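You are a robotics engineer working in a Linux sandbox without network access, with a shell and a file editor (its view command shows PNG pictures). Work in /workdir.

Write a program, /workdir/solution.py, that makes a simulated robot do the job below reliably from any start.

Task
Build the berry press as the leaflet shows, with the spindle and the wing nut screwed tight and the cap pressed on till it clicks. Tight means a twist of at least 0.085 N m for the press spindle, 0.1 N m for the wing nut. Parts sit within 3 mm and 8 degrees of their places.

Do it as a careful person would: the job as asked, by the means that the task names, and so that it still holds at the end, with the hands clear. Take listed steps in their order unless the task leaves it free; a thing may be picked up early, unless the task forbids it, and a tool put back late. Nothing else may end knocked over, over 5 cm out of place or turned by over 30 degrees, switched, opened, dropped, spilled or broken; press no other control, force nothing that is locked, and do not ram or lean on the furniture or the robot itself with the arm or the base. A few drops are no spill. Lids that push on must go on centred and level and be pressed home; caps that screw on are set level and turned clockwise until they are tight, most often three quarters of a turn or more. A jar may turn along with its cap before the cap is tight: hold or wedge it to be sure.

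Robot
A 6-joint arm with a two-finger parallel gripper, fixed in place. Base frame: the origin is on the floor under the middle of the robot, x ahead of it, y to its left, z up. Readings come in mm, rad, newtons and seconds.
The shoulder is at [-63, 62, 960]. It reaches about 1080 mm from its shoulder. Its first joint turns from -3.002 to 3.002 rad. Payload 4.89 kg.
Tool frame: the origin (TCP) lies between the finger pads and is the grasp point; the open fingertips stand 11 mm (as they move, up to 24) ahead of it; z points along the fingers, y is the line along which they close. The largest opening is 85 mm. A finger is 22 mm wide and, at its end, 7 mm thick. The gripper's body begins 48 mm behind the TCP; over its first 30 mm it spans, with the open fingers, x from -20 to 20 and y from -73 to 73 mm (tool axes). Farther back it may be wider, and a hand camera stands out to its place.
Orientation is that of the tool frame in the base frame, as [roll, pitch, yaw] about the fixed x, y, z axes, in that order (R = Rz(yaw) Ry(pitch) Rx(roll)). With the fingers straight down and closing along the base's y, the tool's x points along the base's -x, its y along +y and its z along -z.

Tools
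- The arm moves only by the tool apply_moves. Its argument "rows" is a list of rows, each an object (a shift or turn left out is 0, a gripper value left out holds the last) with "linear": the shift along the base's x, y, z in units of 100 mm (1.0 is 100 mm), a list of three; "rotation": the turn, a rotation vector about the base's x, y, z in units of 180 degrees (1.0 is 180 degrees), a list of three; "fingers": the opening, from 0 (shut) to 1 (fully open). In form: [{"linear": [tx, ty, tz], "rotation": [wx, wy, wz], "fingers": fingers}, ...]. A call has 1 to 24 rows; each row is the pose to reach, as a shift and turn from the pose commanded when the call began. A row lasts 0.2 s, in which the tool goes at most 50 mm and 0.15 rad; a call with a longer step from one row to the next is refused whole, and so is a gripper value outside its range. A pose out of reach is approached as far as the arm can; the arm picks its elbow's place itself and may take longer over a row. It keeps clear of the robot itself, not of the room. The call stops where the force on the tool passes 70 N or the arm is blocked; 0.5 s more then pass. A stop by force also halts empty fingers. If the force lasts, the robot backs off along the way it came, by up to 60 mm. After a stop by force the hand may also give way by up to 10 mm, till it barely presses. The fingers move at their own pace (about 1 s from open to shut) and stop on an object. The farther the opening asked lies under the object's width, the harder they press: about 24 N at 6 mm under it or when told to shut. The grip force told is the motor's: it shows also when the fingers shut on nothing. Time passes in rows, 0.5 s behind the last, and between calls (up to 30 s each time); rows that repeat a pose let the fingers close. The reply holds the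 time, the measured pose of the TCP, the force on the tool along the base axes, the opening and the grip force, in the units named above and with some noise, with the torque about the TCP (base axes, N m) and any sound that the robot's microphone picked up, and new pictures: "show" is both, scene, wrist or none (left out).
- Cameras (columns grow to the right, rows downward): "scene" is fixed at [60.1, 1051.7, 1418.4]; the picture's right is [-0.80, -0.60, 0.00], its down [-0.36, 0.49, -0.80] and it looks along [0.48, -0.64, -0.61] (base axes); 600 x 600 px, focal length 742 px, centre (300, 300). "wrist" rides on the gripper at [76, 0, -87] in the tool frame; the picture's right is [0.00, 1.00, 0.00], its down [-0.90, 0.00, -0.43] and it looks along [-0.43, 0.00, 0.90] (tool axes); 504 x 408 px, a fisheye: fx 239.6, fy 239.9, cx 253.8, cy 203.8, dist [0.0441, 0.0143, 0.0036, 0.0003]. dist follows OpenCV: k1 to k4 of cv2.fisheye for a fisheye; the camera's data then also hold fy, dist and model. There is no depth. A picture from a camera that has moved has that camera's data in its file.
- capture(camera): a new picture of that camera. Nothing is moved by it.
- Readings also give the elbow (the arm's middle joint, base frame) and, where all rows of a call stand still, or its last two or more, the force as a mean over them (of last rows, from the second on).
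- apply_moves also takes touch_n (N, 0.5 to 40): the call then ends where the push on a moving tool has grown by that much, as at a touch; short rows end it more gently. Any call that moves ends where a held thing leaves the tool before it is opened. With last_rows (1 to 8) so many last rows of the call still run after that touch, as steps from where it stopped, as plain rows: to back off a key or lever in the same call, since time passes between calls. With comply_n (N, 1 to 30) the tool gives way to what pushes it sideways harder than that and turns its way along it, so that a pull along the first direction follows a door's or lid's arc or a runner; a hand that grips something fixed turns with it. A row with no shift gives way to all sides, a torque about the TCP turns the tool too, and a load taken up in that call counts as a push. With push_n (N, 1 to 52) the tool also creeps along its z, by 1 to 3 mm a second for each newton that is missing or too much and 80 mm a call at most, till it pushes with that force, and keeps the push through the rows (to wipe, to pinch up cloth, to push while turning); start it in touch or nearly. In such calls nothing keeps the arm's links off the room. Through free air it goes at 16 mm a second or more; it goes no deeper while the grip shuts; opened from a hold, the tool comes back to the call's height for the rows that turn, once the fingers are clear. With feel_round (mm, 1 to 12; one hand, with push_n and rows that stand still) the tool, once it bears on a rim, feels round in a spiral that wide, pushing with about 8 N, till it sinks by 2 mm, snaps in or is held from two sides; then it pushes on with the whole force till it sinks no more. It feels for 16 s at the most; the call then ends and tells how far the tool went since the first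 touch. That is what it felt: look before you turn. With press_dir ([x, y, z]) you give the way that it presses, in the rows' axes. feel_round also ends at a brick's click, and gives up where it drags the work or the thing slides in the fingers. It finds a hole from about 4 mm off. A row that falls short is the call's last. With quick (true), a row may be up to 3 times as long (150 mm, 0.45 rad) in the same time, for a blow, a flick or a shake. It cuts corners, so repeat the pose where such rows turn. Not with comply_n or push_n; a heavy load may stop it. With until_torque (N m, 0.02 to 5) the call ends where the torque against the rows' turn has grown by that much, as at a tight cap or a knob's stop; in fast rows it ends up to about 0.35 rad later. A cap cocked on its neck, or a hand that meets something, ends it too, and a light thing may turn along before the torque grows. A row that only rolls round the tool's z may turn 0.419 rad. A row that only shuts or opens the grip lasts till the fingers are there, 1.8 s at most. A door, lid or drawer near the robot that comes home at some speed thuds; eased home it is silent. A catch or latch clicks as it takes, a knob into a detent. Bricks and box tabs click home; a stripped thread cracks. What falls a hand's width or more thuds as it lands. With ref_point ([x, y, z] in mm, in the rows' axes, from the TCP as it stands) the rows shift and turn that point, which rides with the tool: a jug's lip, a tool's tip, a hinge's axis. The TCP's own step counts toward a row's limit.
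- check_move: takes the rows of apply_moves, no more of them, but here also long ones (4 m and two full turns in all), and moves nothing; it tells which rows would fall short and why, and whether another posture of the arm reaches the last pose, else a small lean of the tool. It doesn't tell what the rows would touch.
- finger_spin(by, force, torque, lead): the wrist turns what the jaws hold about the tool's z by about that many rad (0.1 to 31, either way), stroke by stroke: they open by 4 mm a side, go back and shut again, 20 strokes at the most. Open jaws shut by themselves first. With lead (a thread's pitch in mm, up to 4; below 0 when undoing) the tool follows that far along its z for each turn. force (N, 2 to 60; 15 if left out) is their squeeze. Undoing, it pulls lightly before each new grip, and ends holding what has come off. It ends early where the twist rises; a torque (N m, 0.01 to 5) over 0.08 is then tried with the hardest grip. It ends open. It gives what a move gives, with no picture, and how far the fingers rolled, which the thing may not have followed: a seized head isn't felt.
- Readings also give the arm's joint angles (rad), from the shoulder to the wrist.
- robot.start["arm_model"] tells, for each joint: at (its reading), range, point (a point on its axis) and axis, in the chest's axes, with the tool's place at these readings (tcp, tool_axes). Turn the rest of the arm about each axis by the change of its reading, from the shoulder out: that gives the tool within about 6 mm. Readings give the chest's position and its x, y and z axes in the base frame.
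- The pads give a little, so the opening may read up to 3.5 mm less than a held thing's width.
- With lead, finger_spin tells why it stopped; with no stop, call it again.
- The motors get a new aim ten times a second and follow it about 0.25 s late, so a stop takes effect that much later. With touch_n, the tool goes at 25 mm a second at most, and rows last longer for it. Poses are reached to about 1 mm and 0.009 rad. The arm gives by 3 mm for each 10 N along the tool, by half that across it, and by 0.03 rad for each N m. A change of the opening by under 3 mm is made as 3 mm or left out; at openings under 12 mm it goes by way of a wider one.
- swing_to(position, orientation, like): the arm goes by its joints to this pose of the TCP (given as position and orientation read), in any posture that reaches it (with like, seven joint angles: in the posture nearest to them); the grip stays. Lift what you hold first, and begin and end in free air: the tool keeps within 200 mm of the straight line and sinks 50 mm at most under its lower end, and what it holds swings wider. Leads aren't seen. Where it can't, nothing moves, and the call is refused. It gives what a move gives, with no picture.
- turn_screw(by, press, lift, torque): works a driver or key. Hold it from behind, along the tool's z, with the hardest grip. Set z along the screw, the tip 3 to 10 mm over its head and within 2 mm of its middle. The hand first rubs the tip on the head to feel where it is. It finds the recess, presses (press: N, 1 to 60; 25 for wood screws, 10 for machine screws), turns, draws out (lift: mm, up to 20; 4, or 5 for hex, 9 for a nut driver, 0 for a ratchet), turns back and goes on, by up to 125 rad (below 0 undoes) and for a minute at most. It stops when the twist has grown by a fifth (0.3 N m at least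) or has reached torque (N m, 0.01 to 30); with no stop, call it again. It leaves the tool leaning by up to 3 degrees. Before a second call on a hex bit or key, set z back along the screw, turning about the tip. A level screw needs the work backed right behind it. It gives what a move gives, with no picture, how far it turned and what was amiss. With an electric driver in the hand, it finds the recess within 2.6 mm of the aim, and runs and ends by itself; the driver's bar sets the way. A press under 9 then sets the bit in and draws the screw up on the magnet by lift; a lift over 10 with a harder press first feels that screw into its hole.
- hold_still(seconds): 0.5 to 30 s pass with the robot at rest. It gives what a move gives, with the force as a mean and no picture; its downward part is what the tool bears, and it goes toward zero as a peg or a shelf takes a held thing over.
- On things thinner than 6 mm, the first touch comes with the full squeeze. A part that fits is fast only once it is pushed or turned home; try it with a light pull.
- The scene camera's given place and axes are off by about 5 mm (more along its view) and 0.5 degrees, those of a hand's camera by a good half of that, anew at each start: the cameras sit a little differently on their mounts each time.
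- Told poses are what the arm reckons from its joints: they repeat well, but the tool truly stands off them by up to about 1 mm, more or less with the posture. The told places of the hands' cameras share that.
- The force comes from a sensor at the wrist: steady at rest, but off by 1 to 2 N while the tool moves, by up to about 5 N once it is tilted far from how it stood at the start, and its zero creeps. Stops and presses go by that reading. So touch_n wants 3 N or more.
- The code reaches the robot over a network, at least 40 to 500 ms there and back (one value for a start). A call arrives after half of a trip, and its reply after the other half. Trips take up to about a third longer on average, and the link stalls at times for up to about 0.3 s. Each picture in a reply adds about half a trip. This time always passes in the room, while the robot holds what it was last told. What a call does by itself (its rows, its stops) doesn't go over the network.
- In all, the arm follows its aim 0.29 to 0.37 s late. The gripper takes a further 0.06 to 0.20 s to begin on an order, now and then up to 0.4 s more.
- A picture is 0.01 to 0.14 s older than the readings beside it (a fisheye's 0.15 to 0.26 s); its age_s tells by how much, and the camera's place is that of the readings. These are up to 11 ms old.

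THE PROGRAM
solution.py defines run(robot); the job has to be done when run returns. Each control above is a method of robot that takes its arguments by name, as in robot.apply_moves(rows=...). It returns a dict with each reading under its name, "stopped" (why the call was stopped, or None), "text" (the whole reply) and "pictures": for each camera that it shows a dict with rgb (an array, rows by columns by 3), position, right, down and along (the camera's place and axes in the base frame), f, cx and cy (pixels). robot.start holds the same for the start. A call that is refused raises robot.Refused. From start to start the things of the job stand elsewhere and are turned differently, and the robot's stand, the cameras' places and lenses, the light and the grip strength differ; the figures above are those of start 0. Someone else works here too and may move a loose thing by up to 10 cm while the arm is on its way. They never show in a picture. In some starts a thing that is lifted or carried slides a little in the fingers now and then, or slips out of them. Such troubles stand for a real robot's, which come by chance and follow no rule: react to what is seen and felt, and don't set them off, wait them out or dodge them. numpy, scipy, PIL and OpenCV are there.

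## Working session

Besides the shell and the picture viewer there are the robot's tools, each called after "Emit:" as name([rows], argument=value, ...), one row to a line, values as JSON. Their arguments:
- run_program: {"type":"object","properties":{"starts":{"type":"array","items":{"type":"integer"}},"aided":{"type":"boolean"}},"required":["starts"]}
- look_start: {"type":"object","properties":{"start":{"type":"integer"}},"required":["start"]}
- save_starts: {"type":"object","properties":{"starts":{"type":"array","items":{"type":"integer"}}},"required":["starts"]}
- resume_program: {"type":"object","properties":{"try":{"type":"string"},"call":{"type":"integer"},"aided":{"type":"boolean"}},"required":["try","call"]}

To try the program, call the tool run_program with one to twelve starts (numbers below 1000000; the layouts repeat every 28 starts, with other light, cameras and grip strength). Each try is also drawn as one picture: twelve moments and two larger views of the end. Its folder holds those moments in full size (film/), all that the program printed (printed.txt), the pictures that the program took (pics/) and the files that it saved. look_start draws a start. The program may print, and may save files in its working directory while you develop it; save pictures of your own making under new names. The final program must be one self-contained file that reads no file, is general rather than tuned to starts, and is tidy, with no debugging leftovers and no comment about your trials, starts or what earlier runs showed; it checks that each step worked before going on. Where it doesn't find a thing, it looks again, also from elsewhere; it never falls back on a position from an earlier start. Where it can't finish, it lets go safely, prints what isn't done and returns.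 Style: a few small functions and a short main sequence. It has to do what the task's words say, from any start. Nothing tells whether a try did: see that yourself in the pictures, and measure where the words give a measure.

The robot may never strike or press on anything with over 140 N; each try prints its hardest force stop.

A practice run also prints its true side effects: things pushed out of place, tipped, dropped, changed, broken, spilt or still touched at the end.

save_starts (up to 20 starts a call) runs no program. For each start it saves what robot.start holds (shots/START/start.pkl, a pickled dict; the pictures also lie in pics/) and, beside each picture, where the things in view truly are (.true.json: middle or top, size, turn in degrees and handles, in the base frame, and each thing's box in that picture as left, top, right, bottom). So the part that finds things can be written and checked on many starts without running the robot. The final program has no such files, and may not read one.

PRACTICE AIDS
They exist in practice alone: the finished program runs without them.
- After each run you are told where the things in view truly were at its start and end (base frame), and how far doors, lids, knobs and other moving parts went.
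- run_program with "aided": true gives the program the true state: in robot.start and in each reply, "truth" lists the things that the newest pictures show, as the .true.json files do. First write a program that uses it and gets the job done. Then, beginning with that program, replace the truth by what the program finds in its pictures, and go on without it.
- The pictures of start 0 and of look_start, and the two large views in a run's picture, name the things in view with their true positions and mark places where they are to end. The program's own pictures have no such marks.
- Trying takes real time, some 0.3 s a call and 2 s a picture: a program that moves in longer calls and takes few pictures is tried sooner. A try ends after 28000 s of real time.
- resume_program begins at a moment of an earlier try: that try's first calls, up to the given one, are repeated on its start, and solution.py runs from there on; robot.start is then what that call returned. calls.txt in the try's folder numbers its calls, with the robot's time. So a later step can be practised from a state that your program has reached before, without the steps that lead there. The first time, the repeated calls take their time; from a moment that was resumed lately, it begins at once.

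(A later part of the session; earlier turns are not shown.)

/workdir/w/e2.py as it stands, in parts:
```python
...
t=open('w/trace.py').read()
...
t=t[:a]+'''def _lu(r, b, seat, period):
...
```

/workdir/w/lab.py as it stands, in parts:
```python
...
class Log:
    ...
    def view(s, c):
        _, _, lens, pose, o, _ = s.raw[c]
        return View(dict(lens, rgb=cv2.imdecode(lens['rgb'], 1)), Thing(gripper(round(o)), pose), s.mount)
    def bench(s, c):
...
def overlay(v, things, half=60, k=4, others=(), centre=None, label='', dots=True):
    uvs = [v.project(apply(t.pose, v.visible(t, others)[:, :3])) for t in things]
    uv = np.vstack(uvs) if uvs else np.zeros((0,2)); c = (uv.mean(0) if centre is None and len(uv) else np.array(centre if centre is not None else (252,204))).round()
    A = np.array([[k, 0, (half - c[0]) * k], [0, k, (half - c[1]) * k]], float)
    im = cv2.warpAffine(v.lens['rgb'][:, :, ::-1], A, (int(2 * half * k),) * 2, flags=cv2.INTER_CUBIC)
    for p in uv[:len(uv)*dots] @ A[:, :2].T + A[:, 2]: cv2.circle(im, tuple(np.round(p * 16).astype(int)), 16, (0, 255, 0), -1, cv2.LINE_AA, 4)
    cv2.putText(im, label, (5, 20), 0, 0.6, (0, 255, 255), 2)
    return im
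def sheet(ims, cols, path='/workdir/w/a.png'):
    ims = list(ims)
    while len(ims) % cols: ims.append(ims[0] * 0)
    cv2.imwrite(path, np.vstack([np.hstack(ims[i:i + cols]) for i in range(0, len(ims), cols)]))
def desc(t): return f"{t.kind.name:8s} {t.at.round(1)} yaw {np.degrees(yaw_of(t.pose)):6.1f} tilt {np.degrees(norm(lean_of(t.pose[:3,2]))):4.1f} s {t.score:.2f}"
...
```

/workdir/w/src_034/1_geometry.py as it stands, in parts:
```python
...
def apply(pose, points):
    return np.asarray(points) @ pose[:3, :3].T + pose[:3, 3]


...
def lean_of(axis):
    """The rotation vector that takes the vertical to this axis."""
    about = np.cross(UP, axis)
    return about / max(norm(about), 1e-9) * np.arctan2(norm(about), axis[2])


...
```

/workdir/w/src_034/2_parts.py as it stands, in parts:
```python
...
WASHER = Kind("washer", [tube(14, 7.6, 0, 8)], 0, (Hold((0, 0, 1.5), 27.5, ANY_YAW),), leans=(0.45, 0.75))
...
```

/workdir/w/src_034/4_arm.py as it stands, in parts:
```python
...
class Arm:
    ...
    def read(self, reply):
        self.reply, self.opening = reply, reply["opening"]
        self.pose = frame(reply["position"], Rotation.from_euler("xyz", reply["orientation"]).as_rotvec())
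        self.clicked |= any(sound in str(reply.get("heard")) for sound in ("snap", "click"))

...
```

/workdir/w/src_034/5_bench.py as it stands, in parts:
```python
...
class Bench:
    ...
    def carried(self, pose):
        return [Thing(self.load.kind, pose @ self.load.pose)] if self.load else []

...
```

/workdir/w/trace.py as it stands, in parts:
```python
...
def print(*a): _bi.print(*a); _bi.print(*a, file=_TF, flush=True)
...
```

```bash
cd /workdir && cat src/3_vision.py
```

```text
# ---------------------------------------------------------------- seeing

SURE = 0.2      # the score from which a thing counts as found
SEEN = 0.12     # the score from which it counts as seen where it was expected


class View:
    """A wrist picture, with the camera's pose and a map of its edges."""

    def __init__(self, picture, hand, mount):
        self.lens, self.hand, self.mount = picture, hand, mount
        self.told = np.eye(4)
        axes = np.column_stack([picture["right"], picture["down"], picture["along"]])
        self.told[:3, :3], self.told[:3, 3] = Rotation.from_matrix(axes).as_matrix(), picture["position"]
        self.image = cv2.GaussianBlur(picture["rgb"].astype(np.float32), (0, 0), 0.7)
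        gx, gy = (cv2.Sobel(self.image, -1, *order, scale=1 / 8) for order in ((1, 0), (0, 1)))
        doubled = (gx * gx - gy * gy).sum(2) + 2j * (gx * gy).sum(2)
        crest = abs(doubled) / (cv2.dilate(abs(doubled), np.ones((3, 3))) + 1)
        doubled *= crest / (abs(doubled) + 80)
        self.edge_map = np.dstack([doubled.real, doubled.imag])

    @property
    def camera(self):
        return self.told @ self.mount

    def project(self, points, nudge=np.eye(4)):
        q, lens = apply(inv(self.camera @ nudge), points), self.lens
        off_axis = np.hypot(q[..., 0], q[..., 1]) + 1e-9
        angle = np.arctan2(off_axis, q[..., 2])
        scale = angle * np.polyval([*lens["dist"][::-1], 1], angle ** 2) / off_axis
        return q[..., :2] * scale[..., None] * (lens["f"], lens["fy"]) + (lens["cx"], lens["cy"])

    def in_frame(self, pixels):
        size = np.array(self.image.shape[1::-1])
        offset = pixels - size / 2
        return (abs(offset) < size / 2 - 4).all(-1) & (norm(offset, axis=-1) < 0.51 * size[0])

    def visible(self, thing, others=()):
        """The thing's edge samples, in its own frame, that nothing hides; foreshortened edges get fewer."""
        eye = self.camera[:3, 3]
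        edges = own_edges(thing.kind, apply(inv(thing.pose), eye))
        points = apply(thing.pose, edges[:, :3])
        rays = points - eye
        lengths = norm(np.cross(edges[:, 3:] @ thing.pose[:3, :3].T, rays), axis=1) / norm(rays, axis=1)
        seen = self.in_frame(self.project(points)) & (np.diff(np.cumsum(lengths).round(), prepend=0) > 0)
        ray = thing.at - eye
        for other in (self.hand, *others):
            nearest = eye + ray * np.clip((other.at - eye) @ ray / (ray @ ray), 0, 1)
            if norm(other.at - nearest) > other.kind.radius + thing.kind.radius:
                continue
            back = inv(other.pose)
            for solid in other.kind.solids:
                seen[seen] = ~solid.hides(apply(back, points[seen]), apply(back, eye))
        return edges[seen]

    def trace(self, pose, edges):
        """Where the edge samples fall in the picture, and their normals there."""
        pixels = self.project(apply(pose, edges[:, :3]))
        along = self.project(apply(pose, edges[:, :3] + 0.2 * edges[:, 3:])) - pixels
        return pixels, along[:, ::-1] * (-1, 1) / (norm(along, axis=1)[:, None] + 1e-9)

    def best_shift(self, pixels, normals, slide):
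        """The shift, of up to slide pixels, that lays an outline best on the picture's edges."""
        pixels, normals = (a[::1 + len(a) // 300] for a in (pixels, normals))
        shifts = np.mgrid[-slide:slide + 1, -slide:slide + 1].reshape(2, -1).T
        support = (sample(self.edge_map, pixels + shifts[:, None]) * doubled_angle(normals)).sum((1, 2))
        support = cv2.GaussianBlur(support.reshape(2 * slide + 1, -1), (0, 0), 1.0).ravel()
        return shifts[np.argmax(support * (1 - 0.1 * norm(shifts, axis=1) / max(slide, 1)))]

    def snap(self, pose, edges, reach, slide):
        """The picture's edges nearest to the model's: their pixels, normals and weights."""
        pixels, normals = self.trace(pose, edges)
        pixels += self.best_shift(pixels, normals, slide)
        steps = np.arange(-reach - 1, reach + 1.01, 0.25)
        line = pixels[:, None] + normals[:, None] * steps[:, None]
        profile = sum(sample(self.image, line + k * normals[:, None, ::-1] * (1, -1)) for k in (-1, 0, 1)) / 3
        slope = norm(profile[:, 4:] - profile[:, :-4], axis=2)
        before, here, after, steps = slope[:, :-2], slope[:, 1:-1], slope[:, 2:], steps[3:-3]
        peaks = np.sqrt(here) * (here >= before) * (here > after)
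        pick = np.arange(len(edges)), np.argmax(peaks * np.exp(-(steps / reach) ** 2), 1)
        fine = (before - after)[pick] / np.minimum((before + after - 2 * here)[pick], -1e-6) / 8
        weights = (peaks[pick] / 4.5).clip(0, 1) ** 2 * 100 / (len(edges) + 30)
        return pixels + normals * (steps[pick[1]] + fine.clip(-0.25, 0.25))[:, None], normals, weights

    def shown(self, pose, edges):
        """For each edge sample, how well the picture shows an edge that runs the same way (-1 to 1), and that way."""
        pixels, normals = self.trace(pose, edges)
        ways = doubled_angle(normals)
        return (sample(self.edge_map, pixels[None])[0] * ways).sum(1), ways

    def support(self, pose, edges):
        """How many of the samples the picture shows; what lines of one direction alone give doesn't count."""
        shown, ways = self.shown(pose, edges)
        return shown.sum() - norm((shown - shown.mean()) @ ways)


def sample(image, pixels):
    return cv2.remap(image, pixels.astype(np.float32), None, cv2.INTER_CUBIC)


def doubled_angle(v):
    x, y = v[..., :1], v[..., 1:]
    return np.concatenate([x * x - y * y, 2 * x * y], -1) / (x * x + y * y + 1e-9)


def own_edges(kind, eye):
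    edges = np.vstack([solid.edges(eye) for solid in kind.solids])
    for solid in kind.solids:
        edges = edges[~solid.hides(edges[:, :3], eye)]
    return edges


def sightings(views, thing, others):
    return [(view, edges) for view in views if len(edges := view.visible(thing, others))]


def rated(views, thing, others=()):
    """The thing, scored by how much of its outline the pictures show."""
    seen = sightings(views, thing, others)
    shown = sum(view.support(thing.pose, edges) for view, edges in seen)
    return Thing(thing.kind, thing.pose, shown / (sum(len(edges) for _, edges in seen) + 5))


def best(things):
    return max(things, key=lambda thing: thing.score)


def nudged(pose, step):
    """The pose shifted by step[:3] and turned by step[3:6] hundredths of a radian, in the base's axes."""
    return frame(pose[:3, 3] + step[:3], step[3:6] / 100) @ shifted(pose, -pose[:3, 3])


def fit(views, thing, freedom, others=(), slide=6, mount_freedom=0.0):
    """The thing at the pose that fits the pictures best. freedom: how far each of nudged's steps may go."""
    spread = np.r_[freedom, np.zeros(6) + mount_freedom].astype(float)
    x, free, mount = np.zeros(12), np.flatnonzero(spread), views[0].mount
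    for reach, slide in ((1, slide), (3, slide // 2), (2.5, 0), (2, 0), (1.5, 0)):
        pose = nudged(thing.pose, x)
        seen = sightings(views, Thing(thing.kind, pose), others)
        if not seen:
            return Thing(thing.kind, thing.pose, 0.0)
        found = [view.snap(pose, edges, reach, slide) for view, edges in seen]
        weights = np.concatenate([weight for _, _, weight in found])

        def misses(step):
            at, nudge = nudged(thing.pose, x + step), frame(step[6:9], step[9:] / 100)
            return np.concatenate([((view.project(apply(at, edges[:, :3]), nudge) - pixels) * normals).sum(1)
                                   for (view, edges), (pixels, normals, _) in zip(seen, found)])

        miss = misses(np.zeros(12))
        slopes = np.column_stack([misses(0.1 * np.eye(12)[k]) - miss for k in free]) / 0.1
        prior, step = 1 / spread[free] ** 2, np.zeros(12)
        for tolerance in np.geomspace(reach + slide, reach / 3, 10):
            trust = slopes.T * weights / (1 + ((miss + slopes @ step[free]) / tolerance) ** 2)
            step[free] = -np.linalg.solve(trust @ slopes + np.diag(prior), trust @ miss + prior * x[free])
        x += step
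        if np.any(mount_freedom):
            mount[:] = mount @ frame(step[6:9], step[9:] / 100)
    return rated(views, Thing(thing.kind, nudged(thing.pose, x)), others)


class Sweep:
    """The edges that some pictures show in level slices of a region, for sliding a part's outline over."""
    CELL = 2.0

    def __init__(self, views, low, high):
        self.views, self.slices = views, {}
        lines = [a + self.CELL * np.arange((b - a) // (4 * self.CELL) * 4) for a, b in zip(low, high)]
        self.grid = np.dstack(np.meshgrid(*lines, indexing="ij"))

    def slice(self, z):
        z = self.CELL * round(z / self.CELL)
        if z not in self.slices:
            size = self.grid.shape[1::-1]
            points = np.pad(cv2.resize(self.grid, None, fx=0.25, fy=0.25), ((0, 0), (0, 0), (0, 1)), constant_values=z)
            total, weights = 0, 0.15
            for view in self.views:
                pixels, ray = view.project(points), view.camera[:3, 3] - points
                weight = view.in_frame(pixels) * (pixels[..., 1] < 232) * (ray[..., 2] / norm(ray, axis=2)).clip(0) ** 4
                flat = sample(view.image, cv2.resize(pixels, size))
                gx, gy = (cv2.Sobel(flat, -1, *order, scale=1 / 8) for order in ((0, 1), (1, 0)))
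                doubled = np.dstack([(gx * gx - gy * gy).sum(2), 2 * (gx * gy).sum(2)])
                weight = cv2.resize(weight.astype(np.float32), size)[..., None]
                total, weights = total + weight * doubled / (norm(doubled, axis=2)[..., None] + 100), weights + weight
            self.slices[z] = total / weights
        return self.slices[z]

    def scores(self, kind, pose):
        """How well the outline from above fits, with the pose shifted to each cell."""
        edges = own_edges(kind, 1e4 * pose[2, :3])
        edges = edges[abs(edges[:, 3:] @ pose[2, :3]) < 0.8]
        points = apply(pose, edges[:, :3])
        edges, points = (a[::1 + len(a) // 100] for a in (edges, points))
        votes = -doubled_angle((edges[:, 3:] @ pose[:3, :3].T)[:, :2]).astype(np.float32)
        total = np.zeros(self.grid.shape[:2], np.float32)
        for point, vote in zip(points, votes):
            i, j = np.round(point[:2] / self.CELL).astype(int)
            cut = self.slice(point[2])[max(i, 0):len(total) + min(i, 0), max(j, 0):total.shape[1] + min(j, 0)]
            total[max(-i, 0):, max(-j, 0):][:len(cut), :cut.shape[1]] += cut[..., 0] * vote[0] + cut[..., 1] * vote[1]
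        return total / len(points)

    def candidates(self, kind, poses):
        """The places at which one of the poses fits better than round about, the best first."""
        scores = np.array([self.scores(kind, pose) for pose in poses])
        top = scores.max(0)
        peaks = map(tuple, np.argwhere(top == cv2.dilate(top, np.ones((9, 9)))))
        for i, j in sorted(peaks, key=lambda cell: -top[cell]):
            yield Thing(kind, shifted(poses[scores[:, i, j].argmax()], (*self.grid[i, j], 0)), top[i, j])


def fit_pan(views, guess, others=(), mount_freedom=0.0):
    """The pan near the guess: first its place, then the least turn that suits its sockets."""
    outline = Kind("rings", RIM_AND_BOSS) if guess.kind is PAN else guess.kind
    pose = fit(views, Thing(outline, guess.pose), (9, 9, 0.3, 0, 0, 0), others, 14, mount_freedom).pose
    turns = np.radians(np.arange(-18, 18, 1.5))
    turned = best(rated(views[:3], Thing(guess.kind, pose @ spin(turn)), others) for turn in turns)
    return fit(views, turned, (2, 2, 0.3, 0, 0, 3), others, 0, mount_freedom)


def calibrate(views, guess):
    """The empty pan's pose, its spout included; the camera's mount, which the views share, is corrected with it."""
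    mount, trials = views[0].mount, []
    for ahead in range(-15, 16, 5):
        mount[:] = frame((0, 0, ahead))
        trials.append((fit_pan(views, guess, (), (3, 3, 3, 0.6, 0.6, 0.6)), mount.copy()))
    pan, mount[:] = max(trials, key=lambda trial: trial[0].score)
    spout = best(rated(views, Thing(Kind("spout", SPOUT), pan.pose @ spin(k * PI / 5))) for k in range(10))
    return Thing(PAN, spout.pose, pan.score)


def nearest_views(views, thing, count=3):
    def distance(view):
        pixel = view.project(thing.at + 20 * UP)
        return norm(view.camera[:3, 3] - thing.at) + 1e3 * (not view.in_frame(pixel) or pixel[1] > 235)
    return sorted(views, key=distance)[:count]


@lru_cache
def in_holder(kind):
    return Kind(kind.name, kind.solids + [kind.holder], kind.period) if kind.holder else kind


def resting(kind, heading, tilt, top, roll=0):
    """The pose in which a part rests on a level top."""
    pose = spin(heading) @ frame(turn=(0, tilt, 0)) @ spin(roll)
    return raised(pose, top - Thing(kind, pose).bottom)


def resting_poses(kind, tilt=0):
    """Poses that stand for all the ways in which a part may rest at this tilt, whichever end is which."""
    headings = np.arange(0, PI if tilt else kind.period or 0.1, PI / 24 if kind.period else PI / 12)
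    tops = [BOARD_TOP] if kind.holder or kind.name == PAN.name else [TABLE_TOP + 5] if tilt else [TABLE_TOP, BOARD_TOP]
    rolls = (0, PI / 2) if tilt and kind.period else (0,)
    leaning = [spin(k * PI / 4) @ frame((0, 0, TABLE_TOP + 6), (lean, 0, 0)) for lean in kind.leans for k in range(8)]
    return [resting(kind, heading, tilt, top, roll) for top, heading, roll in product(tops, headings, rolls)] + leaning


def moved_to(thing, pose):
    """The thing at this pose, but with its middle where it was."""
    return Thing(thing.kind, shifted(pose, thing.middle - Thing(thing.kind, pose).middle))


def settled(thing):
    """The thing resting flat on the table or the board."""
    level = moved_to(thing, resting(thing.kind, thing.heading, thing.tilt, 0))
    return Thing(thing.kind, raised(level.pose, min(TABLE_TOP - level.bottom, BOARD_TOP - level.bottom, key=abs)))


def end_for_end(thing):
    return Thing(thing.kind, thing.pose @ frame(thing.kind.height * UP, (PI, 0, 0)), thing.score)


def orient_nut(views, nut, others):
    """The wing nut with its ends the right way round: the wings sit nearer its top."""
    return max(nut, end_for_end(nut), key=lambda way: fit(views, way, (2, 2, 1, 0, 0, 3), others, 2).score)


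def orient_cap(views, cap):
    """The cap with its ends the right way round: the open one has a dark middle."""
    def facing(view, way):
        ray = way.at - view.camera[:3, 3]
        return ray @ way.pose[:3, 2] / norm(ray)

    view, way = max(product(views, (cap, end_for_end(cap))), key=lambda pair: facing(*pair))
    middle, face = (np.median(sample(view.image, view.project(apply(way.pose, np.insert(ring(radius), 2, 0, 1)))[None]))
                    for radius in (2, 7.5))
    return way if middle < 0.75 * face else end_for_end(way)


def fit_resting(views, guess, others, close=False):
    """The part near the guess: flat on the table or the board, unless it fits clearly better tilted."""
    kind, level, slide = guess.kind, frame(guess.at, guess.heading * UP), 8 if close else 3

    def fit_flat(start, slide=slide):
        return fit(views, start, (5, 5, 0.3, 0, 0, 8 * start.has_heading), others, slide)

    def fit_free(start):
        return fit(views, start, (5, 5, 4, 12, 12, 8 * start.has_heading), others, slide)

    if guess.bottom > BOARD_TOP + 15:
        return fit_free(guess)
    if kind.holder and not guess.lies:
        level[2, 3] = BOARD_TOP
        found = fit_flat(Thing(in_holder(kind), level))
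        leans = (-0.28, -0.14, 0.14, 0.28) if close and found.score < SURE else ()
        leaning = [fit_free(Thing(kind, level @ frame(turn=(0, lean, 0)))) for lean in leans]
        beside = [fit_flat(Thing(kind, level @ frame((lean * kind.height, 0, 0)))) for lean in leans]
        found = best([found] + leaning + beside)
        return Thing(kind, found.pose, found.score)
    if kind.holder:     # fallen, it may lie across something, or be rolled over by its stud
        for axis, turns in (level[:3, 1], (-0.25, 0, 0.25)), (guess.pose[:3, 2], (-0.6, 0, 0.6, 1.5)):
            guess = best(fit_free(moved_to(guess, frame(turn=turn * axis) @ guess.pose)) for turn in turns)
    if kind is CAP:
        ways = resting_poses(kind)[:1] + resting_poses(kind, PI / 2)[::2]
        guess = best(fit_flat(settled(moved_to(guess, way))) for way in ways)
    leaning = [Thing(kind, level @ spin(k * PI / 2) @ frame((0, 0, TABLE_TOP + 6 - level[2, 3]), (lean, 0, 0)))
               for lean in kind.leans for k in range(4)]
    free = best(map(fit_free, [guess] + leaning))
    if len(kind.rests) > 1:
        free = best([free, fit_free(end_for_end(free))])
    flat = fit_flat(settled(free), 2)
    return flat if flat.score > 0.85 * free.score else free
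```

```bash
cd /workdir && cat src/4_arm.py src/5_bench.py
```

```text
# ---------------------------------------------------------------- the arm

DOWN = frame(turn=(0, PI, 0))
SHOULDER = np.array([60.0, 0.0, 960.0])     # on the first joint's axis


class Trouble(Exception):
    """A step did not work out, but may be tried again."""


class Stuck(Exception):
    """The job can't go on."""


def tool(at, yaw, lean=(0, 0, 0)):
    return frame(at, lean) @ spin(yaw) @ DOWN


def bearing(point):
    """The way that the arm faces when its wrist is over this point."""
    x, y = point[:2] - SHOULDER[:2]
    return np.arctan2(y, x) - np.arcsin(min(133.3 / np.hypot(x, y), 1))


def wrist_of(pose):
    """The wrist's pose for a pose of the tool: x along its middle joint's axis, y along its first's."""
    centre = pose[:3, 3] - 242 * pose[:3, 2]
    level = frame(centre, bearing(centre) * UP)
    return level @ frame(turn=(0, np.arctan2(-level[:3, 0] @ pose[:3, 2], -pose[2, 2]), 0))


def strain(pose):
    """A cost under 4 for poses that the arm reaches with ease, rising steeply toward its limits."""
    wrist = wrist_of(pose)
    reach = apply(wrist, (-99.7, -133.3, 0)) - SHOULDER
    nearest = 175 + 0.7 * max(-reach[2], 0)     # below the shoulder, the robot's body is in the forearm's way
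    roll = abs(np.arctan2(wrist[:3, 0] @ pose[:3, 1], -wrist[:3, 0] @ pose[:3, 0]))
    fold = np.arcsin(-wrist[:3, 1] @ pose[:3, 2])   # toward the forearm, which the open fingers would touch
    return max(norm(reach) - 793, nearest - norm(reach), 0) ** 2 + 4e3 * max(roll - 2.6, fold - 0.75, 0) + roll


def between(start, goal, step=45, turn=0.135):
    """Evenly spaced poses up to the goal; the hand rolls the way that its last joint allows."""
    ends = []
    for pose in (start, goal):
        facing = bearing(pose[:3, 3])
        ends.append(np.r_[pose[:3, 3], facing + wrap(yaw_of(pose @ DOWN) - facing), lean_of(-pose[:3, 2])])
    change = ends[1] - ends[0]
    count = int(np.ceil(max(norm(change[:3]) / step, norm(change[3:]) / turn, 1)))
    return [tool(q[:3], q[3], q[4:]) for q in np.linspace(*ends, count + 1)[1:]]


def viewpoint(point, offset, roll=0):
    """A pose from which the point lies at this offset in the tool's axes, leaning outward if it is far."""
    poses = [tool(point, bearing(point)) @ frame(turn=(0, -lean, 0)) @ spin(roll) @ frame(-np.array(offset))
             for lean in np.arange(0, 0.8, 0.1)]
    return min(poses, key=lambda pose: strain(pose) + 50 * (1 + pose[2, 2]))


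class Arm:
    """The robot, moved by poses in the base frame."""

    def __init__(self, robot):
        self.robot, self.mount, self.clicked = robot, np.eye(4), False
        self.read(robot.start)
        self.aim = self.pose

    def read(self, reply):
        self.reply, self.opening = reply, reply["opening"]
        self.pose = frame(reply["position"], Rotation.from_euler("xyz", reply["orientation"]).as_rotvec())
        self.clicked |= any(sound in str(reply.get("heard")) for sound in ("snap", "click"))

    def call(self, control, **arguments):
        """Runs a control that moves the tool as it sees fit."""
        self.read(getattr(self.robot, control)(**arguments))
        self.aim = self.pose

    def follow(self, path, opening=None, **options):
        """Runs along the poses; tells whether it came to their end."""
        fingers = {} if opening is None else {"fingers": min(opening, 85) / 85}
        for first in range(0, len(path), 24):
            poses = path[first:first + 24]
            rows = [dict(linear=list((pose[:3, 3] - self.aim[:3, 3]) / 100),
                         rotation=list(turn_of(pose @ inv(self.aim)) / PI), **fingers) for pose in poses]
            self.call("apply_moves", rows=rows, **options)
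            miss = inv(poses[-1]) @ self.pose
            shift, turn = norm(miss[:3, 3]), norm(turn_of(miss))
            if self.reply["stopped"]:
                return False
            if shift < 1.5 and turn < 0.02:
                self.aim = poses[-1] @ frame(miss[:3, 3] / 2, turn_of(miss) / 2)
            elif first + 24 < len(path) and (shift > 30 or turn > 0.1):
                return False
        return True

    def move(self, goal, opening=None, step=45, turn=0.135, **options):
        return self.follow(between(self.aim, goal, step, turn) + [goal], opening, **options)

    def feel_to(self, goal):
        """Moves gently till the goal or a touch; tells how far above the goal it is then."""
        self.move(goal, step=3.5, touch_n=4)
        return self.pose[2, 3] - goal[2, 3]

    def press(self, force, **options):
        self.call("apply_moves", rows=[{}] * 8, push_n=force, **options)

    def set_fingers(self, opening):
        self.follow([self.aim], opening)

    def view(self):
        picture = self.robot.capture(camera="wrist")["pictures"]["wrist"]
        return View(picture, Thing(gripper(round(self.opening)), self.pose), self.mount)


# ---------------------------------------------------------------- the bench

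WORK_AREA = (200, -100), (790, 1000)
SURVEYS = ([(400, y) for y in range(850, 0, -160)] + [(560, y) for y in range(110, 800, 160)],
           [(600, y) for y in range(830, 0, -160)] + [(360, y) for y in range(110, 950, 160)])
SLACK = 14      # how much wider than a part the fingers open
SLIDE = 28      # how far a part may slide down in the fingers


@dataclass(eq=False)
class Load(Thing):
    """The part in the hand, with its pose in the tool's frame."""
    width: float = 0.0
    taken_at: np.ndarray = None     # the tool's pose when it was taken


def on_board(pose):
    return frame((*pose[:2, 3], BOARD_TOP), yaw_of(pose) * UP)


class Bench:
    """What is known of the things on the bench, and the ways to move and look among them."""

    def __init__(self, robot):
        self.arm = Arm(robot)
        self.board = self.leaflet = self.load = None
        self.pan = None     # with all that has been built into it
        self.loose = []
        self.holders = []   # the parts with holders, as they stood at first
        self.tried = []     # the tool's poses for the grips so far

    def things(self, but=None):
        return [thing for thing in [self.pan] + self.loose if thing not in (None, but)]

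    def build_in(self, part, seat):
        self.loose.remove(part)
        solids = [solid.placed(seat) for solid in part.kind.solids]
        self.pan.kind = Kind(PAN.name, self.pan.kind.solids + solids, PAN.period)

    def carried(self, pose):
        return [Thing(self.load.kind, pose @ self.load.pose)] if self.load else []

    def unload(self, pose):
        """Counts the part in the hand as loose again, to be looked for where this pose of the tool puts it."""
        self.loose += self.carried(pose)
        self.load = None

    def gaps(self, pose, opening, enough, but=None):
        """The room between the hand, with its load, and each thing."""
        hand = [Thing(gripper(round(opening)), pose), Thing(CAMERA, pose), Thing(WRIST, wrist_of(pose))]
        around = filter(None, [TABLE, self.board, self.leaflet] + self.things(but))
        return np.array([min(gap(part, thing, enough) for part in hand + self.carried(pose)) for thing in around])

    def free_place(self, part):
        """A place on the board, near the part, with room round it."""
        places = apply(self.board.pose, [(x, y, 10) for x in range(-100, 51, 25) for y in range(-325, 326, 25)])
        taken = np.vstack([thing.points for thing in self.things(but=part) + self.holders])
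        return min(places, key=lambda place: norm(place - part.at) - 9 * min(norm(taken - place, axis=1).min(), 90))

    def standing_places(self, part):
        """Poses at which a part can be stood: the nearest empty holders if it needs one, else a free place."""
        empty = [holder.pose for holder in self.holders if holder.kind is part.kind
                 and not any(overlap(holder, thing) for thing in self.things(but=part))]
        return sorted(empty, key=lambda pose: norm(pose[:3, 3] - SHOULDER))[:3] or [frame(self.free_place(part))]

    def is_sunk(self, thing):
        """Whether a fit has put a thing into the table or the board."""
        foot = (*thing.middle[:2], thing.bottom + 3)
        return any(top.kind.solids[0].distance(apply(inv(top.pose), [foot])) < -2 for top in (TABLE, self.board))

    def has_room(self, thing, others):
        """Whether a thing can be at its place: clear of the others, and on the board if it stands in a holder."""
        beside_board = BOARD.solids[0].distance(apply(inv(self.board.pose), [(*thing.at[:2], TABLE_TOP)]))[0] > 0
        if beside_board and thing.kind.holder and not thing.lies:
            return False
        return not any(overlap(thing, other) for other in others)

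    def headroom(self, pose, opening, room):
        """How far the hand has to go up from this pose to have that much room."""
        lifts = (lift for lift in range(0, 200, 10) if self.gaps(raised(pose, lift), opening, room).min() >= room)
        return next(lifts, 200)

    def rise(self):
        arm = self.arm
        arm.move(raised(arm.aim, self.headroom(arm.aim, arm.opening, 15)), step=20)

    def travel(self, goal, opening=None, near_enough=8):
        """Goes to the goal over whatever stands in the way. A load is carried low and gently."""
        arm = self.arm
        path = [arm.aim] + between(arm.aim, goal, 40, 0.4)
        if self.load:
            path[1:-1] = [raised(pose, min(arm.aim[2, 3], goal[2, 3]) - pose[2, 3]) for pose in path[1:-1]]
        heights = np.array([pose[2, 3] for pose in path])
        for k, pose in enumerate(path[1:-1], 1):
            if lift := self.headroom(pose, max(opening or 0, arm.opening), SLIDE + 4 if self.load else 18):
                heights[k - 1:k + 2] = heights[k - 1:k + 2].clip(pose[2, 3] + lift)
        heights = np.minimum(np.maximum.accumulate(heights), np.maximum.accumulate(heights[::-1])[::-1])
        path = [raised(pose, height - pose[2, 3]) for pose, height in zip(path, heights)]
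        corners, step = [arm.aim, path[0]] + path + [path[-1], goal], 20 if self.load else 45
        rows = [pose for start, end in zip(corners, corners[1:]) for pose in between(start, end, step)]
        arrived = arm.follow(rows, opening)
        self.check_load()
        if "force" in str(arm.reply["stopped"]):
            raise Stuck("the hand ran into something")
        if not arrived or norm(arm.pose[:3, 3] - goal[:3, 3]) > near_enough:
            raise Trouble(f"the arm stopped on its way ({arm.reply['stopped']})")

    def check_load(self):
        if self.load and (self.arm.opening < self.load.width - 5 or self.arm.reply["grip_force"] < 4):
            self.unload(self.load.taken_at)
            raise Trouble(f"the {self.loose[-1].kind.name} slipped out of the fingers")

    def back_off(self):
        """After a mishap: lets go of what isn't being carried, and gets clear."""
        if not self.load:
            self.arm.set_fingers(self.arm.opening + SLACK)
        self.rise()

    def view_from(self, pose):
        self.travel(raised(pose, self.headroom(pose, 85, 25)), None if self.load else 85, 80)
        return self.arm.view()

    def close_views(self, thing):
        points = thing.points
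        middle, height = (points.min(0) + points.max(0)) / 2, np.ptp(points[:, 2])
        poses = [viewpoint(middle, (20, side, 65 + height / 2)) for side in (-45, 45)]
        poses.sort(key=lambda pose: norm(pose[:3, 3] - self.arm.aim[:3, 3]))
        return [self.view_from(pose) for pose in poses]

    def side_views(self, part):
        """Slanting pictures from across its heading, or of its ends if it lies, as far as the arm reaches."""
        roll = wrap(bearing(part.at) - part.heading + PI / 2 * part.lies, PI)
        poses = [viewpoint(part.middle, (40, side, 40), roll) for side in (-120, 120)]
        return [self.view_from(pose) for pose in poses if strain(pose) < min(map(strain, poses)) + 50]

    def survey(self, places):
        return [self.view_from(viewpoint(np.array([x, y, BOARD_TOP]), (35, 0, 215))) for x, y in places]

    def find_pan(self, sweep):
        """Looks at the pan from all round, which also tells how the camera sits on its mount."""
        guess = next(pan for pan in sweep.candidates(PAN, resting_poses(PAN)) if self.has_room(pan, [self.leaflet]))
        stations = (40, 155, 2.4, 0), (20, 165, 0.8, 0), (-15, 155, 0, 0.5), (60, 155, -0.8, 0), (0, 155, -2.4, 0)
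        poses = [frame(guess.at, (bearing(guess.at) + yaw) * UP) @ frame((ahead, 0, height), (0, -lean, 0)) @ DOWN
                 for ahead, height, yaw, lean in stations]
        pan = calibrate([self.view_from(pose) for pose in poses], guess)
        return pan if pan.score > SURE else None

    def find_board(self, sweep):
        poses = [frame((0, 0, TABLE_TOP), turn * UP) for turn in np.radians(np.arange(-5, 5.1, 0.5))]
        guesses = islice(sweep.candidates(BOARD, poses), 6)
        self.board = best(fit(sweep.views, guess, (3, 3, 0, 0, 0, 1), (), 2) for guess in guesses)
        self.leaflet = Thing(LEAFLET, self.board.pose @ frame((273, 0, 0)))

    def search(self, sweep, wanted, but=None):
        """The likeliest places for so many parts of each wanted kind, clear of the board and the other things."""
        others = [self.leaflet] + [thing for thing in self.things(but) if thing.score > SEEN]
        ways = [(kind, tilt) for kind in wanted for tilt in kind.rests
                if tilt < PI and (but or not (tilt and kind.holder))]
        guesses = []
        for kind, tilt in ways:
            outlines = sweep.candidates(kind if tilt else in_holder(kind), resting_poses(kind, tilt))
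            things = (Thing(kind, outline.pose) for outline in outlines)
            guesses += islice((thing for thing in things if self.has_room(thing, others)), 3 * wanted[kind] + 4)
        fits = [fit_resting(nearest_views(sweep.views, guess), guess, others) for guess in guesses]
        found, missing = [], dict(wanted)
        for thing in sorted(fits, key=lambda thing: -thing.score):
            if missing[thing.kind] and not self.is_sunk(thing) and self.has_room(thing, others + found):
                found.append(thing)
                missing[thing.kind] -= 1
        return found

    def take_stock(self):
        """Finds the board, the pan and the parts; looks a second time, from elsewhere, if any is in doubt."""
        views, count = [], sum(sum(wanted.values()) for wanted in KIT)
        for places in SURVEYS:
            views += self.survey(places)
            if not self.pan:
                sweep = Sweep(views, *WORK_AREA)
                self.find_board(sweep)
                self.pan = self.find_pan(sweep)
            sweep, self.loose = Sweep(views, *WORK_AREA), []
            self.find_board(sweep)
            for wanted in KIT:
                self.loose += self.search(sweep, wanted)
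            self.holders = [Thing(part.kind, part.pose) for part in self.loose if part.kind.holder]
            if self.pan and sum(part.score > SURE for part in self.loose) == count:
                return
        if not self.pan:
            raise Stuck("the pan was not found")

    def measure(self, thing, guess):
        """Measures a thing from close by, if two pictures in a row show it near the guess."""
        views = self.close_views(guess)
        others = self.things(but=thing) + self.carried(self.arm.pose)
        found = fit_pan(views, guess, others) if thing is self.pan else fit_resting(views, guess, others, close=True)
        weakest = min(rated([view], found, others).score for view in views)
        if found.score < SURE or weakest < 0.45 * found.score or self.is_sunk(found):
            return False
        if thing.kind is NUT:
            found = orient_nut(self.side_views(found), found, others)
        elif thing.kind is CAP:
            found = orient_cap(self.side_views(found) if found.lies else views, found)
        thing.pose, thing.score = found.pose, found.score
        return True

    def locate(self, thing):
        """Measures where a thing is now; if it isn't there, looks round the place and then everywhere."""
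        if thing.score > 0 and self.measure(thing, thing):
            return
        middle = thing.at[:2]
        nearby = middle + [(-60, -70), (40, 0), (-60, 70), (0, 90)], (middle - 150, middle + 150)
        for places, area in (nearby, *((places, WORK_AREA) for places in SURVEYS)):
            for guess in self.search(Sweep(self.survey(places), *area), {thing.kind: 3}, thing):
                if thing is self.pan:
                    guess.pose = shifted(thing.pose, (guess.at - thing.at) * (1, 1, 0))
                if guess.score > SEEN and self.measure(thing, guess):
                    return
        thing.score = 0
        raise Trouble(f"the {thing.kind.name} was not found")

    def locate_neighbours(self, part):
        """Measures anew whatever may have been moved up against a part."""
        for thing in self.things(but=part):
            if thing.score > 0 and not thing.kind.holder and gap(part, thing, 130) < 130:
                self.locate(thing)

    def has_stayed(self, thing, view):
        """Whether a new picture shows the thing where it was measured."""
        others = self.things(but=thing) + self.carried(self.arm.pose)
        found = fit([view], thing, (3, 3, 0, 0, 0, 4 * thing.has_heading), others, 6)
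        sight = thing.middle - view.camera[:3, 3]
        return found.score > SEEN and norm(np.cross(found.points - thing.points, sight), axis=1).max() < 3 * norm(sight)
```

```bash
cd /workdir && cat w/lab.py w/trace.py w/t64.py mk.sh; ls runs/034_start179 | head -30
```

```text
import glob, pickle, time, sys
exec(''.join(open(f).read() for f in sorted(glob.glob('/workdir/src/[0-9]*.py'))))
np.set_printoptions(precision=2, suppress=True, linewidth=170)
KINDS={k.name:k for k in [k for g in KIT for k in g]+[PAN]}
def toolpose(d):
    T = np.eye(4); T[:3,:3] = Rotation.from_euler('xyz', d['orientation']).as_matrix(); T[:3,3] = d['position']; return T
def load(path):
    L = pickle.load(open(path + '/log.pkl', 'rb')); mount = np.eye(4)
    V = {n: View(d['pictures']['wrist'], Thing(gripper(round(d['opening'])), toolpose(d)), mount) for n, d in L if 'wrist' in d['pictures']}
    return V, dict(L), mount
class Log:
        L = pickle.load(open('/workdir/runs/' + path + '/log.pkl', 'rb'))
        s.raw = {e[1]: e for e in L if e[0] == 'view'}; s.calls = {e[1]: e for e in L if e[0] == 'call'}; s.ids = list(s.raw)
        s.old = int(path[:3]) <= 23; s.mount = s.raw[s.ids[-1]][5]['mount'].copy()
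    def view(s, c):
        _, _, lens, pose, o, _ = s.raw[c]
        return View(dict(lens, rgb=cv2.imdecode(lens['rgb'], 1)), Thing(gripper(round(o)), pose), s.mount)
    def bench(s, c):
        _, _, _, pose, o, st = s.raw[c]; b = Bench.__new__(Bench)
        b.arm = type('A', (), dict(pose=pose, aim=pose, opening=o))()
        b.board = None if st['board'] is None else Thing(BOARD, st['board']); b.leaflet = b.board and Thing(LEAFLET, b.board.pose @ frame((273, 0, 0)))
        b.pan = None if st['pan'] is None else Thing(PAN, st['pan'])
        fix = lambda n, p: p @ spin(PI / 2) if s.old and n == 'stave' else p
        b.loose = [Thing(KINDS[n], fix(n, p)) for n, p in st['loose']]
        for n, p in st['built']: p = fix(n, p); b.loose.append(Thing(KINDS[n], p)); b.build_in(b.loose[-1], p)
        b.truth = st.get('truth'); b.tried = []; b.holders = []
        l = st['load']; b.load = l and Load(KINDS[l[0]], l[1], width=l[2], taken_at=l[3])
        return b
def overlay(v, things, half=60, k=4, others=(), centre=None, label='', dots=True):
    uvs = [v.project(apply(t.pose, v.visible(t, others)[:, :3])) for t in things]
    uv = np.vstack(uvs) if uvs else np.zeros((0,2)); c = (uv.mean(0) if centre is None and len(uv) else np.array(centre if centre is not None else (252,204))).round()
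    A = np.array([[k, 0, (half - c[0]) * k], [0, k, (half - c[1]) * k]], float)
    im = cv2.warpAffine(v.lens['rgb'][:, :, ::-1], A, (int(2 * half * k),) * 2, flags=cv2.INTER_CUBIC)
    for p in uv[:len(uv)*dots] @ A[:, :2].T + A[:, 2]: cv2.circle(im, tuple(np.round(p * 16).astype(int)), 16, (0, 255, 0), -1, cv2.LINE_AA, 4)
    cv2.putText(im, label, (5, 20), 0, 0.6, (0, 255, 255), 2)
    return im
def sheet(ims, cols, path='/workdir/w/a.png'):
    ims = list(ims)
    while len(ims) % cols: ims.append(ims[0] * 0)
    cv2.imwrite(path, np.vstack([np.hstack(ims[i:i + cols]) for i in range(0, len(ims), cols)]))
def desc(t): return f"{t.kind.name:8s} {t.at.round(1)} yaw {np.degrees(yaw_of(t.pose)):6.1f} tilt {np.degrees(norm(lean_of(t.pose[:3,2]))):4.1f} s {t.score:.2f}"
def dm(a, b):
    m = inv(a) @ b
    return f"d{m[:3,3].round(1)} r{np.degrees(turn_of(m)).round(1)}"


# ======== DEV TRACE ========
import pickle as _pk, time as _tm, traceback as _tb, builtins as _bi
_LOG, _S = [], dict(built=[], fit=None, n=0, t=0.0, calls=0)
np.set_printoptions(precision=1, suppress=True, linewidth=200)
_TF = open('trace.txt', 'w')
def _p(*a): _bi.print(f"[{_S['t']:6.1f} c{_S['calls']}]", *a, file=_TF, flush=True)
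def print(*a): _bi.print(*a); _bi.print(*a, file=_TF, flush=True)
def _d(t): return f"{t.kind.name} {t.at.round(1)} yaw {np.degrees(yaw_of(t.pose)):.1f} tilt {np.degrees(norm(lean_of(t.pose[:3,2]))):.1f} s {t.score:.2f}"
def _m(a, b):
    m = inv(a) @ b
    return f"d{m[:3,3].round(1)} r{np.degrees(turn_of(m)).round(1)}"
def _wrap(owner, name, after):
    get, put = (owner.get, owner.__setitem__) if isinstance(owner, dict) else (lambda n: getattr(owner, n), lambda n, v: setattr(owner, n, v))
    f = get(name)
    def g(*a, **k):
        r = f(*a, **k); after(r, *a, **k); return r
    put(name, g)
_G = globals()
_wrap(_G, 'fit', lambda r, views, thing, *a, **k: _S.update(fit=(thing.pose.copy(), r)))
def _lastfit(): return f"{_m(_S['fit'][0], _S['fit'][1].pose)} s {_S['fit'][1].score:.2f}"
def _call(r, arm, control, **k):
    y = arm.reply; _S['t'] = y['time']; _S['calls'] += 1
    _LOG.append(('call', _S['calls'], control, {a: b for a, b in k.items() if a != 'rows'}, {a: b for a, b in y.items() if a not in ('pictures', 'truth')}))
    if 'rows' in k and k.get('touch_n', 0) > 5 or y['stopped'] and 'touch_n' not in k or y.get('heard') or control != 'apply_moves' or 'push_n' in k:
        _p('   call', control, {a: b for a, b in k.items() if a != 'rows'}, 'stopped:', y['stopped'], 'heard:', y.get('heard'), y['position'], 'F', y['wrist_force'], 'T', y['torque'], 'o', y['opening'],
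           [l for l in y['text'].split('\n') if l.split(':')[0] not in y and l.strip() and l.strip()[0] not in '[]'])
_wrap(Arm, 'call', _call)
def _view(v, arm):
    _S['calls'] += 1; _S['n'] += 1; _S['vpose'] = arm.pose; b = _S.get('bench')
    state = dict(mount=arm.mount.copy(), board=b.board and b.board.pose, pan=b.pan and b.pan.pose, loose=[(t.kind.name, t.pose) for t in b.loose],
                 built=list(_S['built']), truth=_S.get('truth'), load=b.load and (b.load.kind.name, b.load.pose, b.load.width, b.load.taken_at))
    _LOG.append(('view', _S['calls'], dict(v.lens, rgb=cv2.imencode('.png', v.lens['rgb'])[1]), arm.pose, arm.opening, state))
_wrap(Arm, 'view', _view)
_wrap(Bench, '__init__', lambda r, b, robot: _S.update(bench=b))
def _stock(r, b):
    _p('stock', _d(b.board), '|', _d(b.pan), 'mount', b.arm.mount[:3, 3], turn_of(b.arm.mount) * 100)
    _p('   staves', ' '.join(f'{t.score:.2f}' for t in b.loose if t.kind is STAVE))
    for t in b.loose:
        if t.kind is not STAVE: _p('  ', _d(t))
_wrap(Bench, 'take_stock', _stock)
for _n in ('fit_pan', 'fit_resting'): _wrap(_G, _n, lambda r, *a, **k: _S.update(found=r))
def _on(r, views, nut, others): _p('  nut ends', len(views), [round(float(fit(views, w, (2, 2, 1, 0, 0, 3), others, 2).score), 2) for w in (r, end_for_end(r))], 'slant %.0f' % np.degrees(r.slant), 'changed' * (r is not nut))
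_wrap(_G, 'orient_nut', _on)
def _oc(r, views, cap):
    view, way = max(product(views, (cap, end_for_end(cap))), key=lambda p: (p[1].at - p[0].camera[:3, 3]) @ p[1].pose[:3, 2] / norm(p[1].at - p[0].camera[:3, 3]))
    m, f = (np.median(sample(view.image, view.project(apply(way.pose, np.insert(ring(q), 2, 0, 1)))[None])) for q in (2, 7.5))
    _p('  cap ends', len(views), 'middle %.0f face %.0f' % (m, f), 'slant %.0f' % np.degrees(r.slant))
_wrap(_G, 'orient_cap', _oc)
_measure = Bench.measure
def _meas(b, thing, guess):
    old = guess.pose; sc = []; r0 = _G['rated']
    def rr(views, *a):
        t = r0(views, *a)
        if len(views) == 1: sc.append(round(float(t.score), 2))
        return t
    _G['rated'] = rr
    try: ok = _measure(b, thing, guess)
    finally: _G['rated'] = r0
    _p('measure', ok, _d(_S['found']), _m(old, _S['found'].pose), sc); return ok
Bench.measure = _meas
_wrap(Bench, 'has_stayed', lambda r, b, t, v: _p('  stayed', t.kind.name, r, _lastfit()))
def _lu(r, b, seat, period):
    t = b.carried(_S['vpose'])[0]; mid = apply(t.pose, [0, 0, t.kind.points[:, 2].max() / 2])
    for x in _S.get('truth') or []:
        if t.kind.name in x['name'] and norm(mid - x['centre']) < 20: _p('  load', t.kind.name, f"d{(x['centre'] - mid).round(1)} tilt {x['tilt']}")
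_wrap(_G, 'line_up', _lu)
_wrap(Bench, 'build_in', lambda r, b, part, seat: _S['built'].append((part.kind.name, seat)))
class _Proxy:
    def __init__(s, robot): s._r = robot
    def __getattr__(s, n): return getattr(s._r, n)
    def capture(s, **k):
        r = s._r.capture(**k); _S['truth'] = r.get('truth'); return r
_wrap(_G, 'sits_at', lambda r, b, part, seat: _p('  SITS', part.kind.name, r, _lastfit()))
_wrap(_G, 'choose_grip', lambda r, b, part, seat: _p('  grip w', r.width, *['yaw %.0f lean %.0f gap %.1f |' % (np.degrees(yaw_of(g @ DOWN)), np.degrees(norm(lean_of(-g[:3, 2]))), b.gaps(g, r.width + SLACK, 10, part).min()) for g in (r.here, r.there)], 'cost %.0f %.0f %.0f' % (r.cost, strain(r.here), crowding(b, part, r.here, r.width))))
_wrap(Arm, 'feel_to', lambda r, arm, goal: _p('  feel', round(r, 1), 'touch' if arm.reply['stopped'] else '', (arm.pose - goal)[:2, 3], 'F', arm.reply['wrist_force'], 'o', arm.opening))
_run = run
def run(robot):
    t0 = _tm.process_time()
    try: _run(_Proxy(robot))
    except Exception: _tb.print_exc(file=__import__('sys').stdout)
    _p('cpu', round(_tm.process_time() - t0), 'views', _S['n'])
    _pk.dump(_LOG, open('log.pkl', 'wb'))
exec(open('/workdir/w/lab.py').read())
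out=[]
for d in sorted(glob.glob('/workdir/runs/02[57]_*/log.pkl')+glob.glob('/workdir/runs/033_*/log.pkl')):
    run=d.split('/')[3]; L=Log(run)
    for c in L.ids:
        l=L.raw[c][5]['load']
        if l and l[0]=='hoop':
            b=L.bench(c); v=L.view(c); t=b.carried(L.raw[c][3])[0]; pose=L.raw[c][3]; tip=pose@frame(17*UP)
            sc=[(rated([v],Thing(HOOP,tip@frame(turn=(0,a,0))@inv(tip)@t.pose)).score,a) for a in np.radians(np.arange(-20,20.1,0.5))]
            s,a=max(sc); y=L.calls[c-1][4]; out.append(f"{run[9:]}:g{y['grip_force']:.0f} droop {np.degrees(a):.1f} s{s:.2f}")
    del L
print(' | '.join(out))
#!/bin/bash
cd /workdir; cat src/[0-9]*.py > solution.py; [ "$1" = final ] || cat w/trace.py $1 >> solution.py; python3 -m pyflakes solution.py 2>/dev/null; python3 -c "import ast;ast.parse(open('/workdir/solution.py').read())"; wc -l solution.py
calls.txt
film
film.png
log.pkl
pics
printed.txt
solution.py
trace.txt
```

```bash
cd /workdir && grep -n "washer" runs/034_start179/trace.txt | head; awk '/c33[0-9]\]|c34[0-9]\]|c35[0-9]\]|c36[0-9]\]/' runs/034_start179/trace.txt | cut -c1-330; cat runs/034_start179/printed.txt | head -30
```

```text
10:[  53.7 c32]    washer [423.8 150.  746.1] yaw -46.9 tilt 24.1 s 0.32
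128:[ 847.3 c344] measure True washer [424.2 148.8 745. ] yaw -47.5 tilt 22.6 s 0.32 d[ 1.2 -0.8 -0.7] r[-2.3  1.6 -1. ] [0.24, 0.37]
130:[ 851.5 c346]   stayed washer True d[ 0.4  0.4 -0.1] r[ 0. -0.  0.] s 0.50
138:Trying again: the washer slipped out of the fingers.
139:[ 901.0 c364] measure False washer [417.2 137.3 740. ] yaw 44.1 tilt 0.0 s 0.05 d[-13.7  -4.4   0.5] r[-10.3  20.1   1.6] [0.05, 0.04]
140:Trying again: the washer was not found.
145:Trying again: the washer was not found.
150:[1229.4 c560] measure False washer [483.7 710.8 749.6] yaw -177.8 tilt 45.1 s 0.23 d[ 1.  -5.6 -0.4] r[  -4.9  -68.3 -165.1] [0.15, 0.31]
151:Trying again: the washer was not found.
156:Trying again: the washer was not found.
[ 826.6 c332]   stayed pan True d[-0.4  1.   0. ] r[0.  0.  0.5] s 0.40
[ 832.6 c334]   feel 3.3 touch [0.3 0.3] F [-0.5, 0.8, 1.4] o 27.9
[ 841.0 c340]   SITS block True d[ 0.9  0.4 -0.4] r[ 0.2  0.6 -0.1] s 0.44
[ 847.3 c344] measure True washer [424.2 148.8 745. ] yaw -47.5 tilt 22.6 s 0.32 d[ 1.2 -0.8 -0.7] r[-2.3  1.6 -1. ] [0.24, 0.37]
[ 847.3 c344]   grip w 27.5 yaw 45 lean 11 gap 4.9 | yaw 30 lean 23 gap 2.8 | cost 24 1 21
[ 851.5 c346]   stayed washer True d[ 0.4  0.4 -0.1] r[ 0. -0.  0.] s 0.50
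[ 853.7 c347]   feel 0.2  [0.3 0.6] F [0.4, -0.5, 0.7] o 42.2
[ 865.6 c352]   stayed pan True d[0.3 0.9 0. ] r[ 0.  0. -0.] s 0.28
[ 870.0 c354]   feel 19.0 touch [0.3 0. ] F [-0.3, 2.8, 0.8] o 27.9
[ 872.2 c355]    call apply_moves {'push_n': 10, 'press_dir': [0, 0, -1]} stopped: None heard: None [574.5, 524.9, 920.0] F [-0.2, 1.9, 9.6] T [-0.25, -0.05, 0.09] o 27.5 []
[ 873.3 c356]   feel 18.1 touch [0.1 0. ] F [-0.7, 1.9, 1.6] o 27.5
[ 890.6 c357]    call apply_moves {'push_n': 10, 'press_dir': [0, 0, -1], 'feel_round': 4} stopped: None heard: None [577.2, 531.1, 927.7] F [-1.2, -2.6, 6.6] T [-0.22, 0.14, 0.15] o 13.3 []
[ 891.7 c358]   feel 26.2 touch [ 0.1 -0.1] F [1.7, -0.1, 1.3] o 13.3
[ 901.0 c364] measure False washer [417.2 137.3 740. ] yaw 44.1 tilt 0.0 s 0.05 d[-13.7  -4.4   0.5] r[-10.3  20.1   1.6] [0.05, 0.04]
Trying again: the washer slipped out of the fingers.
Trying again: the washer was not found.
Trying again: the washer was not found.
Trying again: the washer was not found.
Trying again: the washer was not found.
Trying again: the washer was not found.
Trying again: the washer was not found.
Trying again: the washer was not found.
Stopped: the washer could not be fitted. Not done: washer, wing nut, cap.
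```

```bash
cd /workdir/w && cat > t70.py <<'E'
exec(open('/workdir/w/lab.py').read())
L=Log('034_start179'); ims=[]
print([c for c in L.ids if 338<c<366])
b=L.bench(346); w=[t for t in b.loose if t.kind is WASHER][0]; print(desc(w), desc(b.board))
print(apply(inv(b.board.pose),w.at), np.degrees(lean_of((inv(b.board.pose)@w.pose)[:3,2])))
for c in (342,344,346):
    v=L.view(c); ims.append(overlay(v,[w],half=50,k=5,label=str(c)))
    ims.append(overlay(v,[w],half=50,k=5,label=str(c),dots=False))
b=L.bench(352); v=L.view(352); t=b.carried(L.raw[352][3])[0]; print(desc(t))
ims.append(overlay(v,[t],half=50,k=5)); ims.append(overlay(v,[t],half=50,k=5,dots=False))
sheet(ims,4)
E
python3 t70.py
```

```text
[340, 342, 344, 346, 352, 362, 364]
washer   [424.2 148.8 745. ] yaw  -47.5 tilt 22.6 s 1.00 board    [525.  519.3 740. ] yaw   -0.0 tilt  0.0 s 1.00
[-100.63 -370.5     5.  ] [21.32 -7.59  0.  ]
washer   [565.3 520.1 926.7] yaw   30.3 tilt  0.2 s 1.00
```

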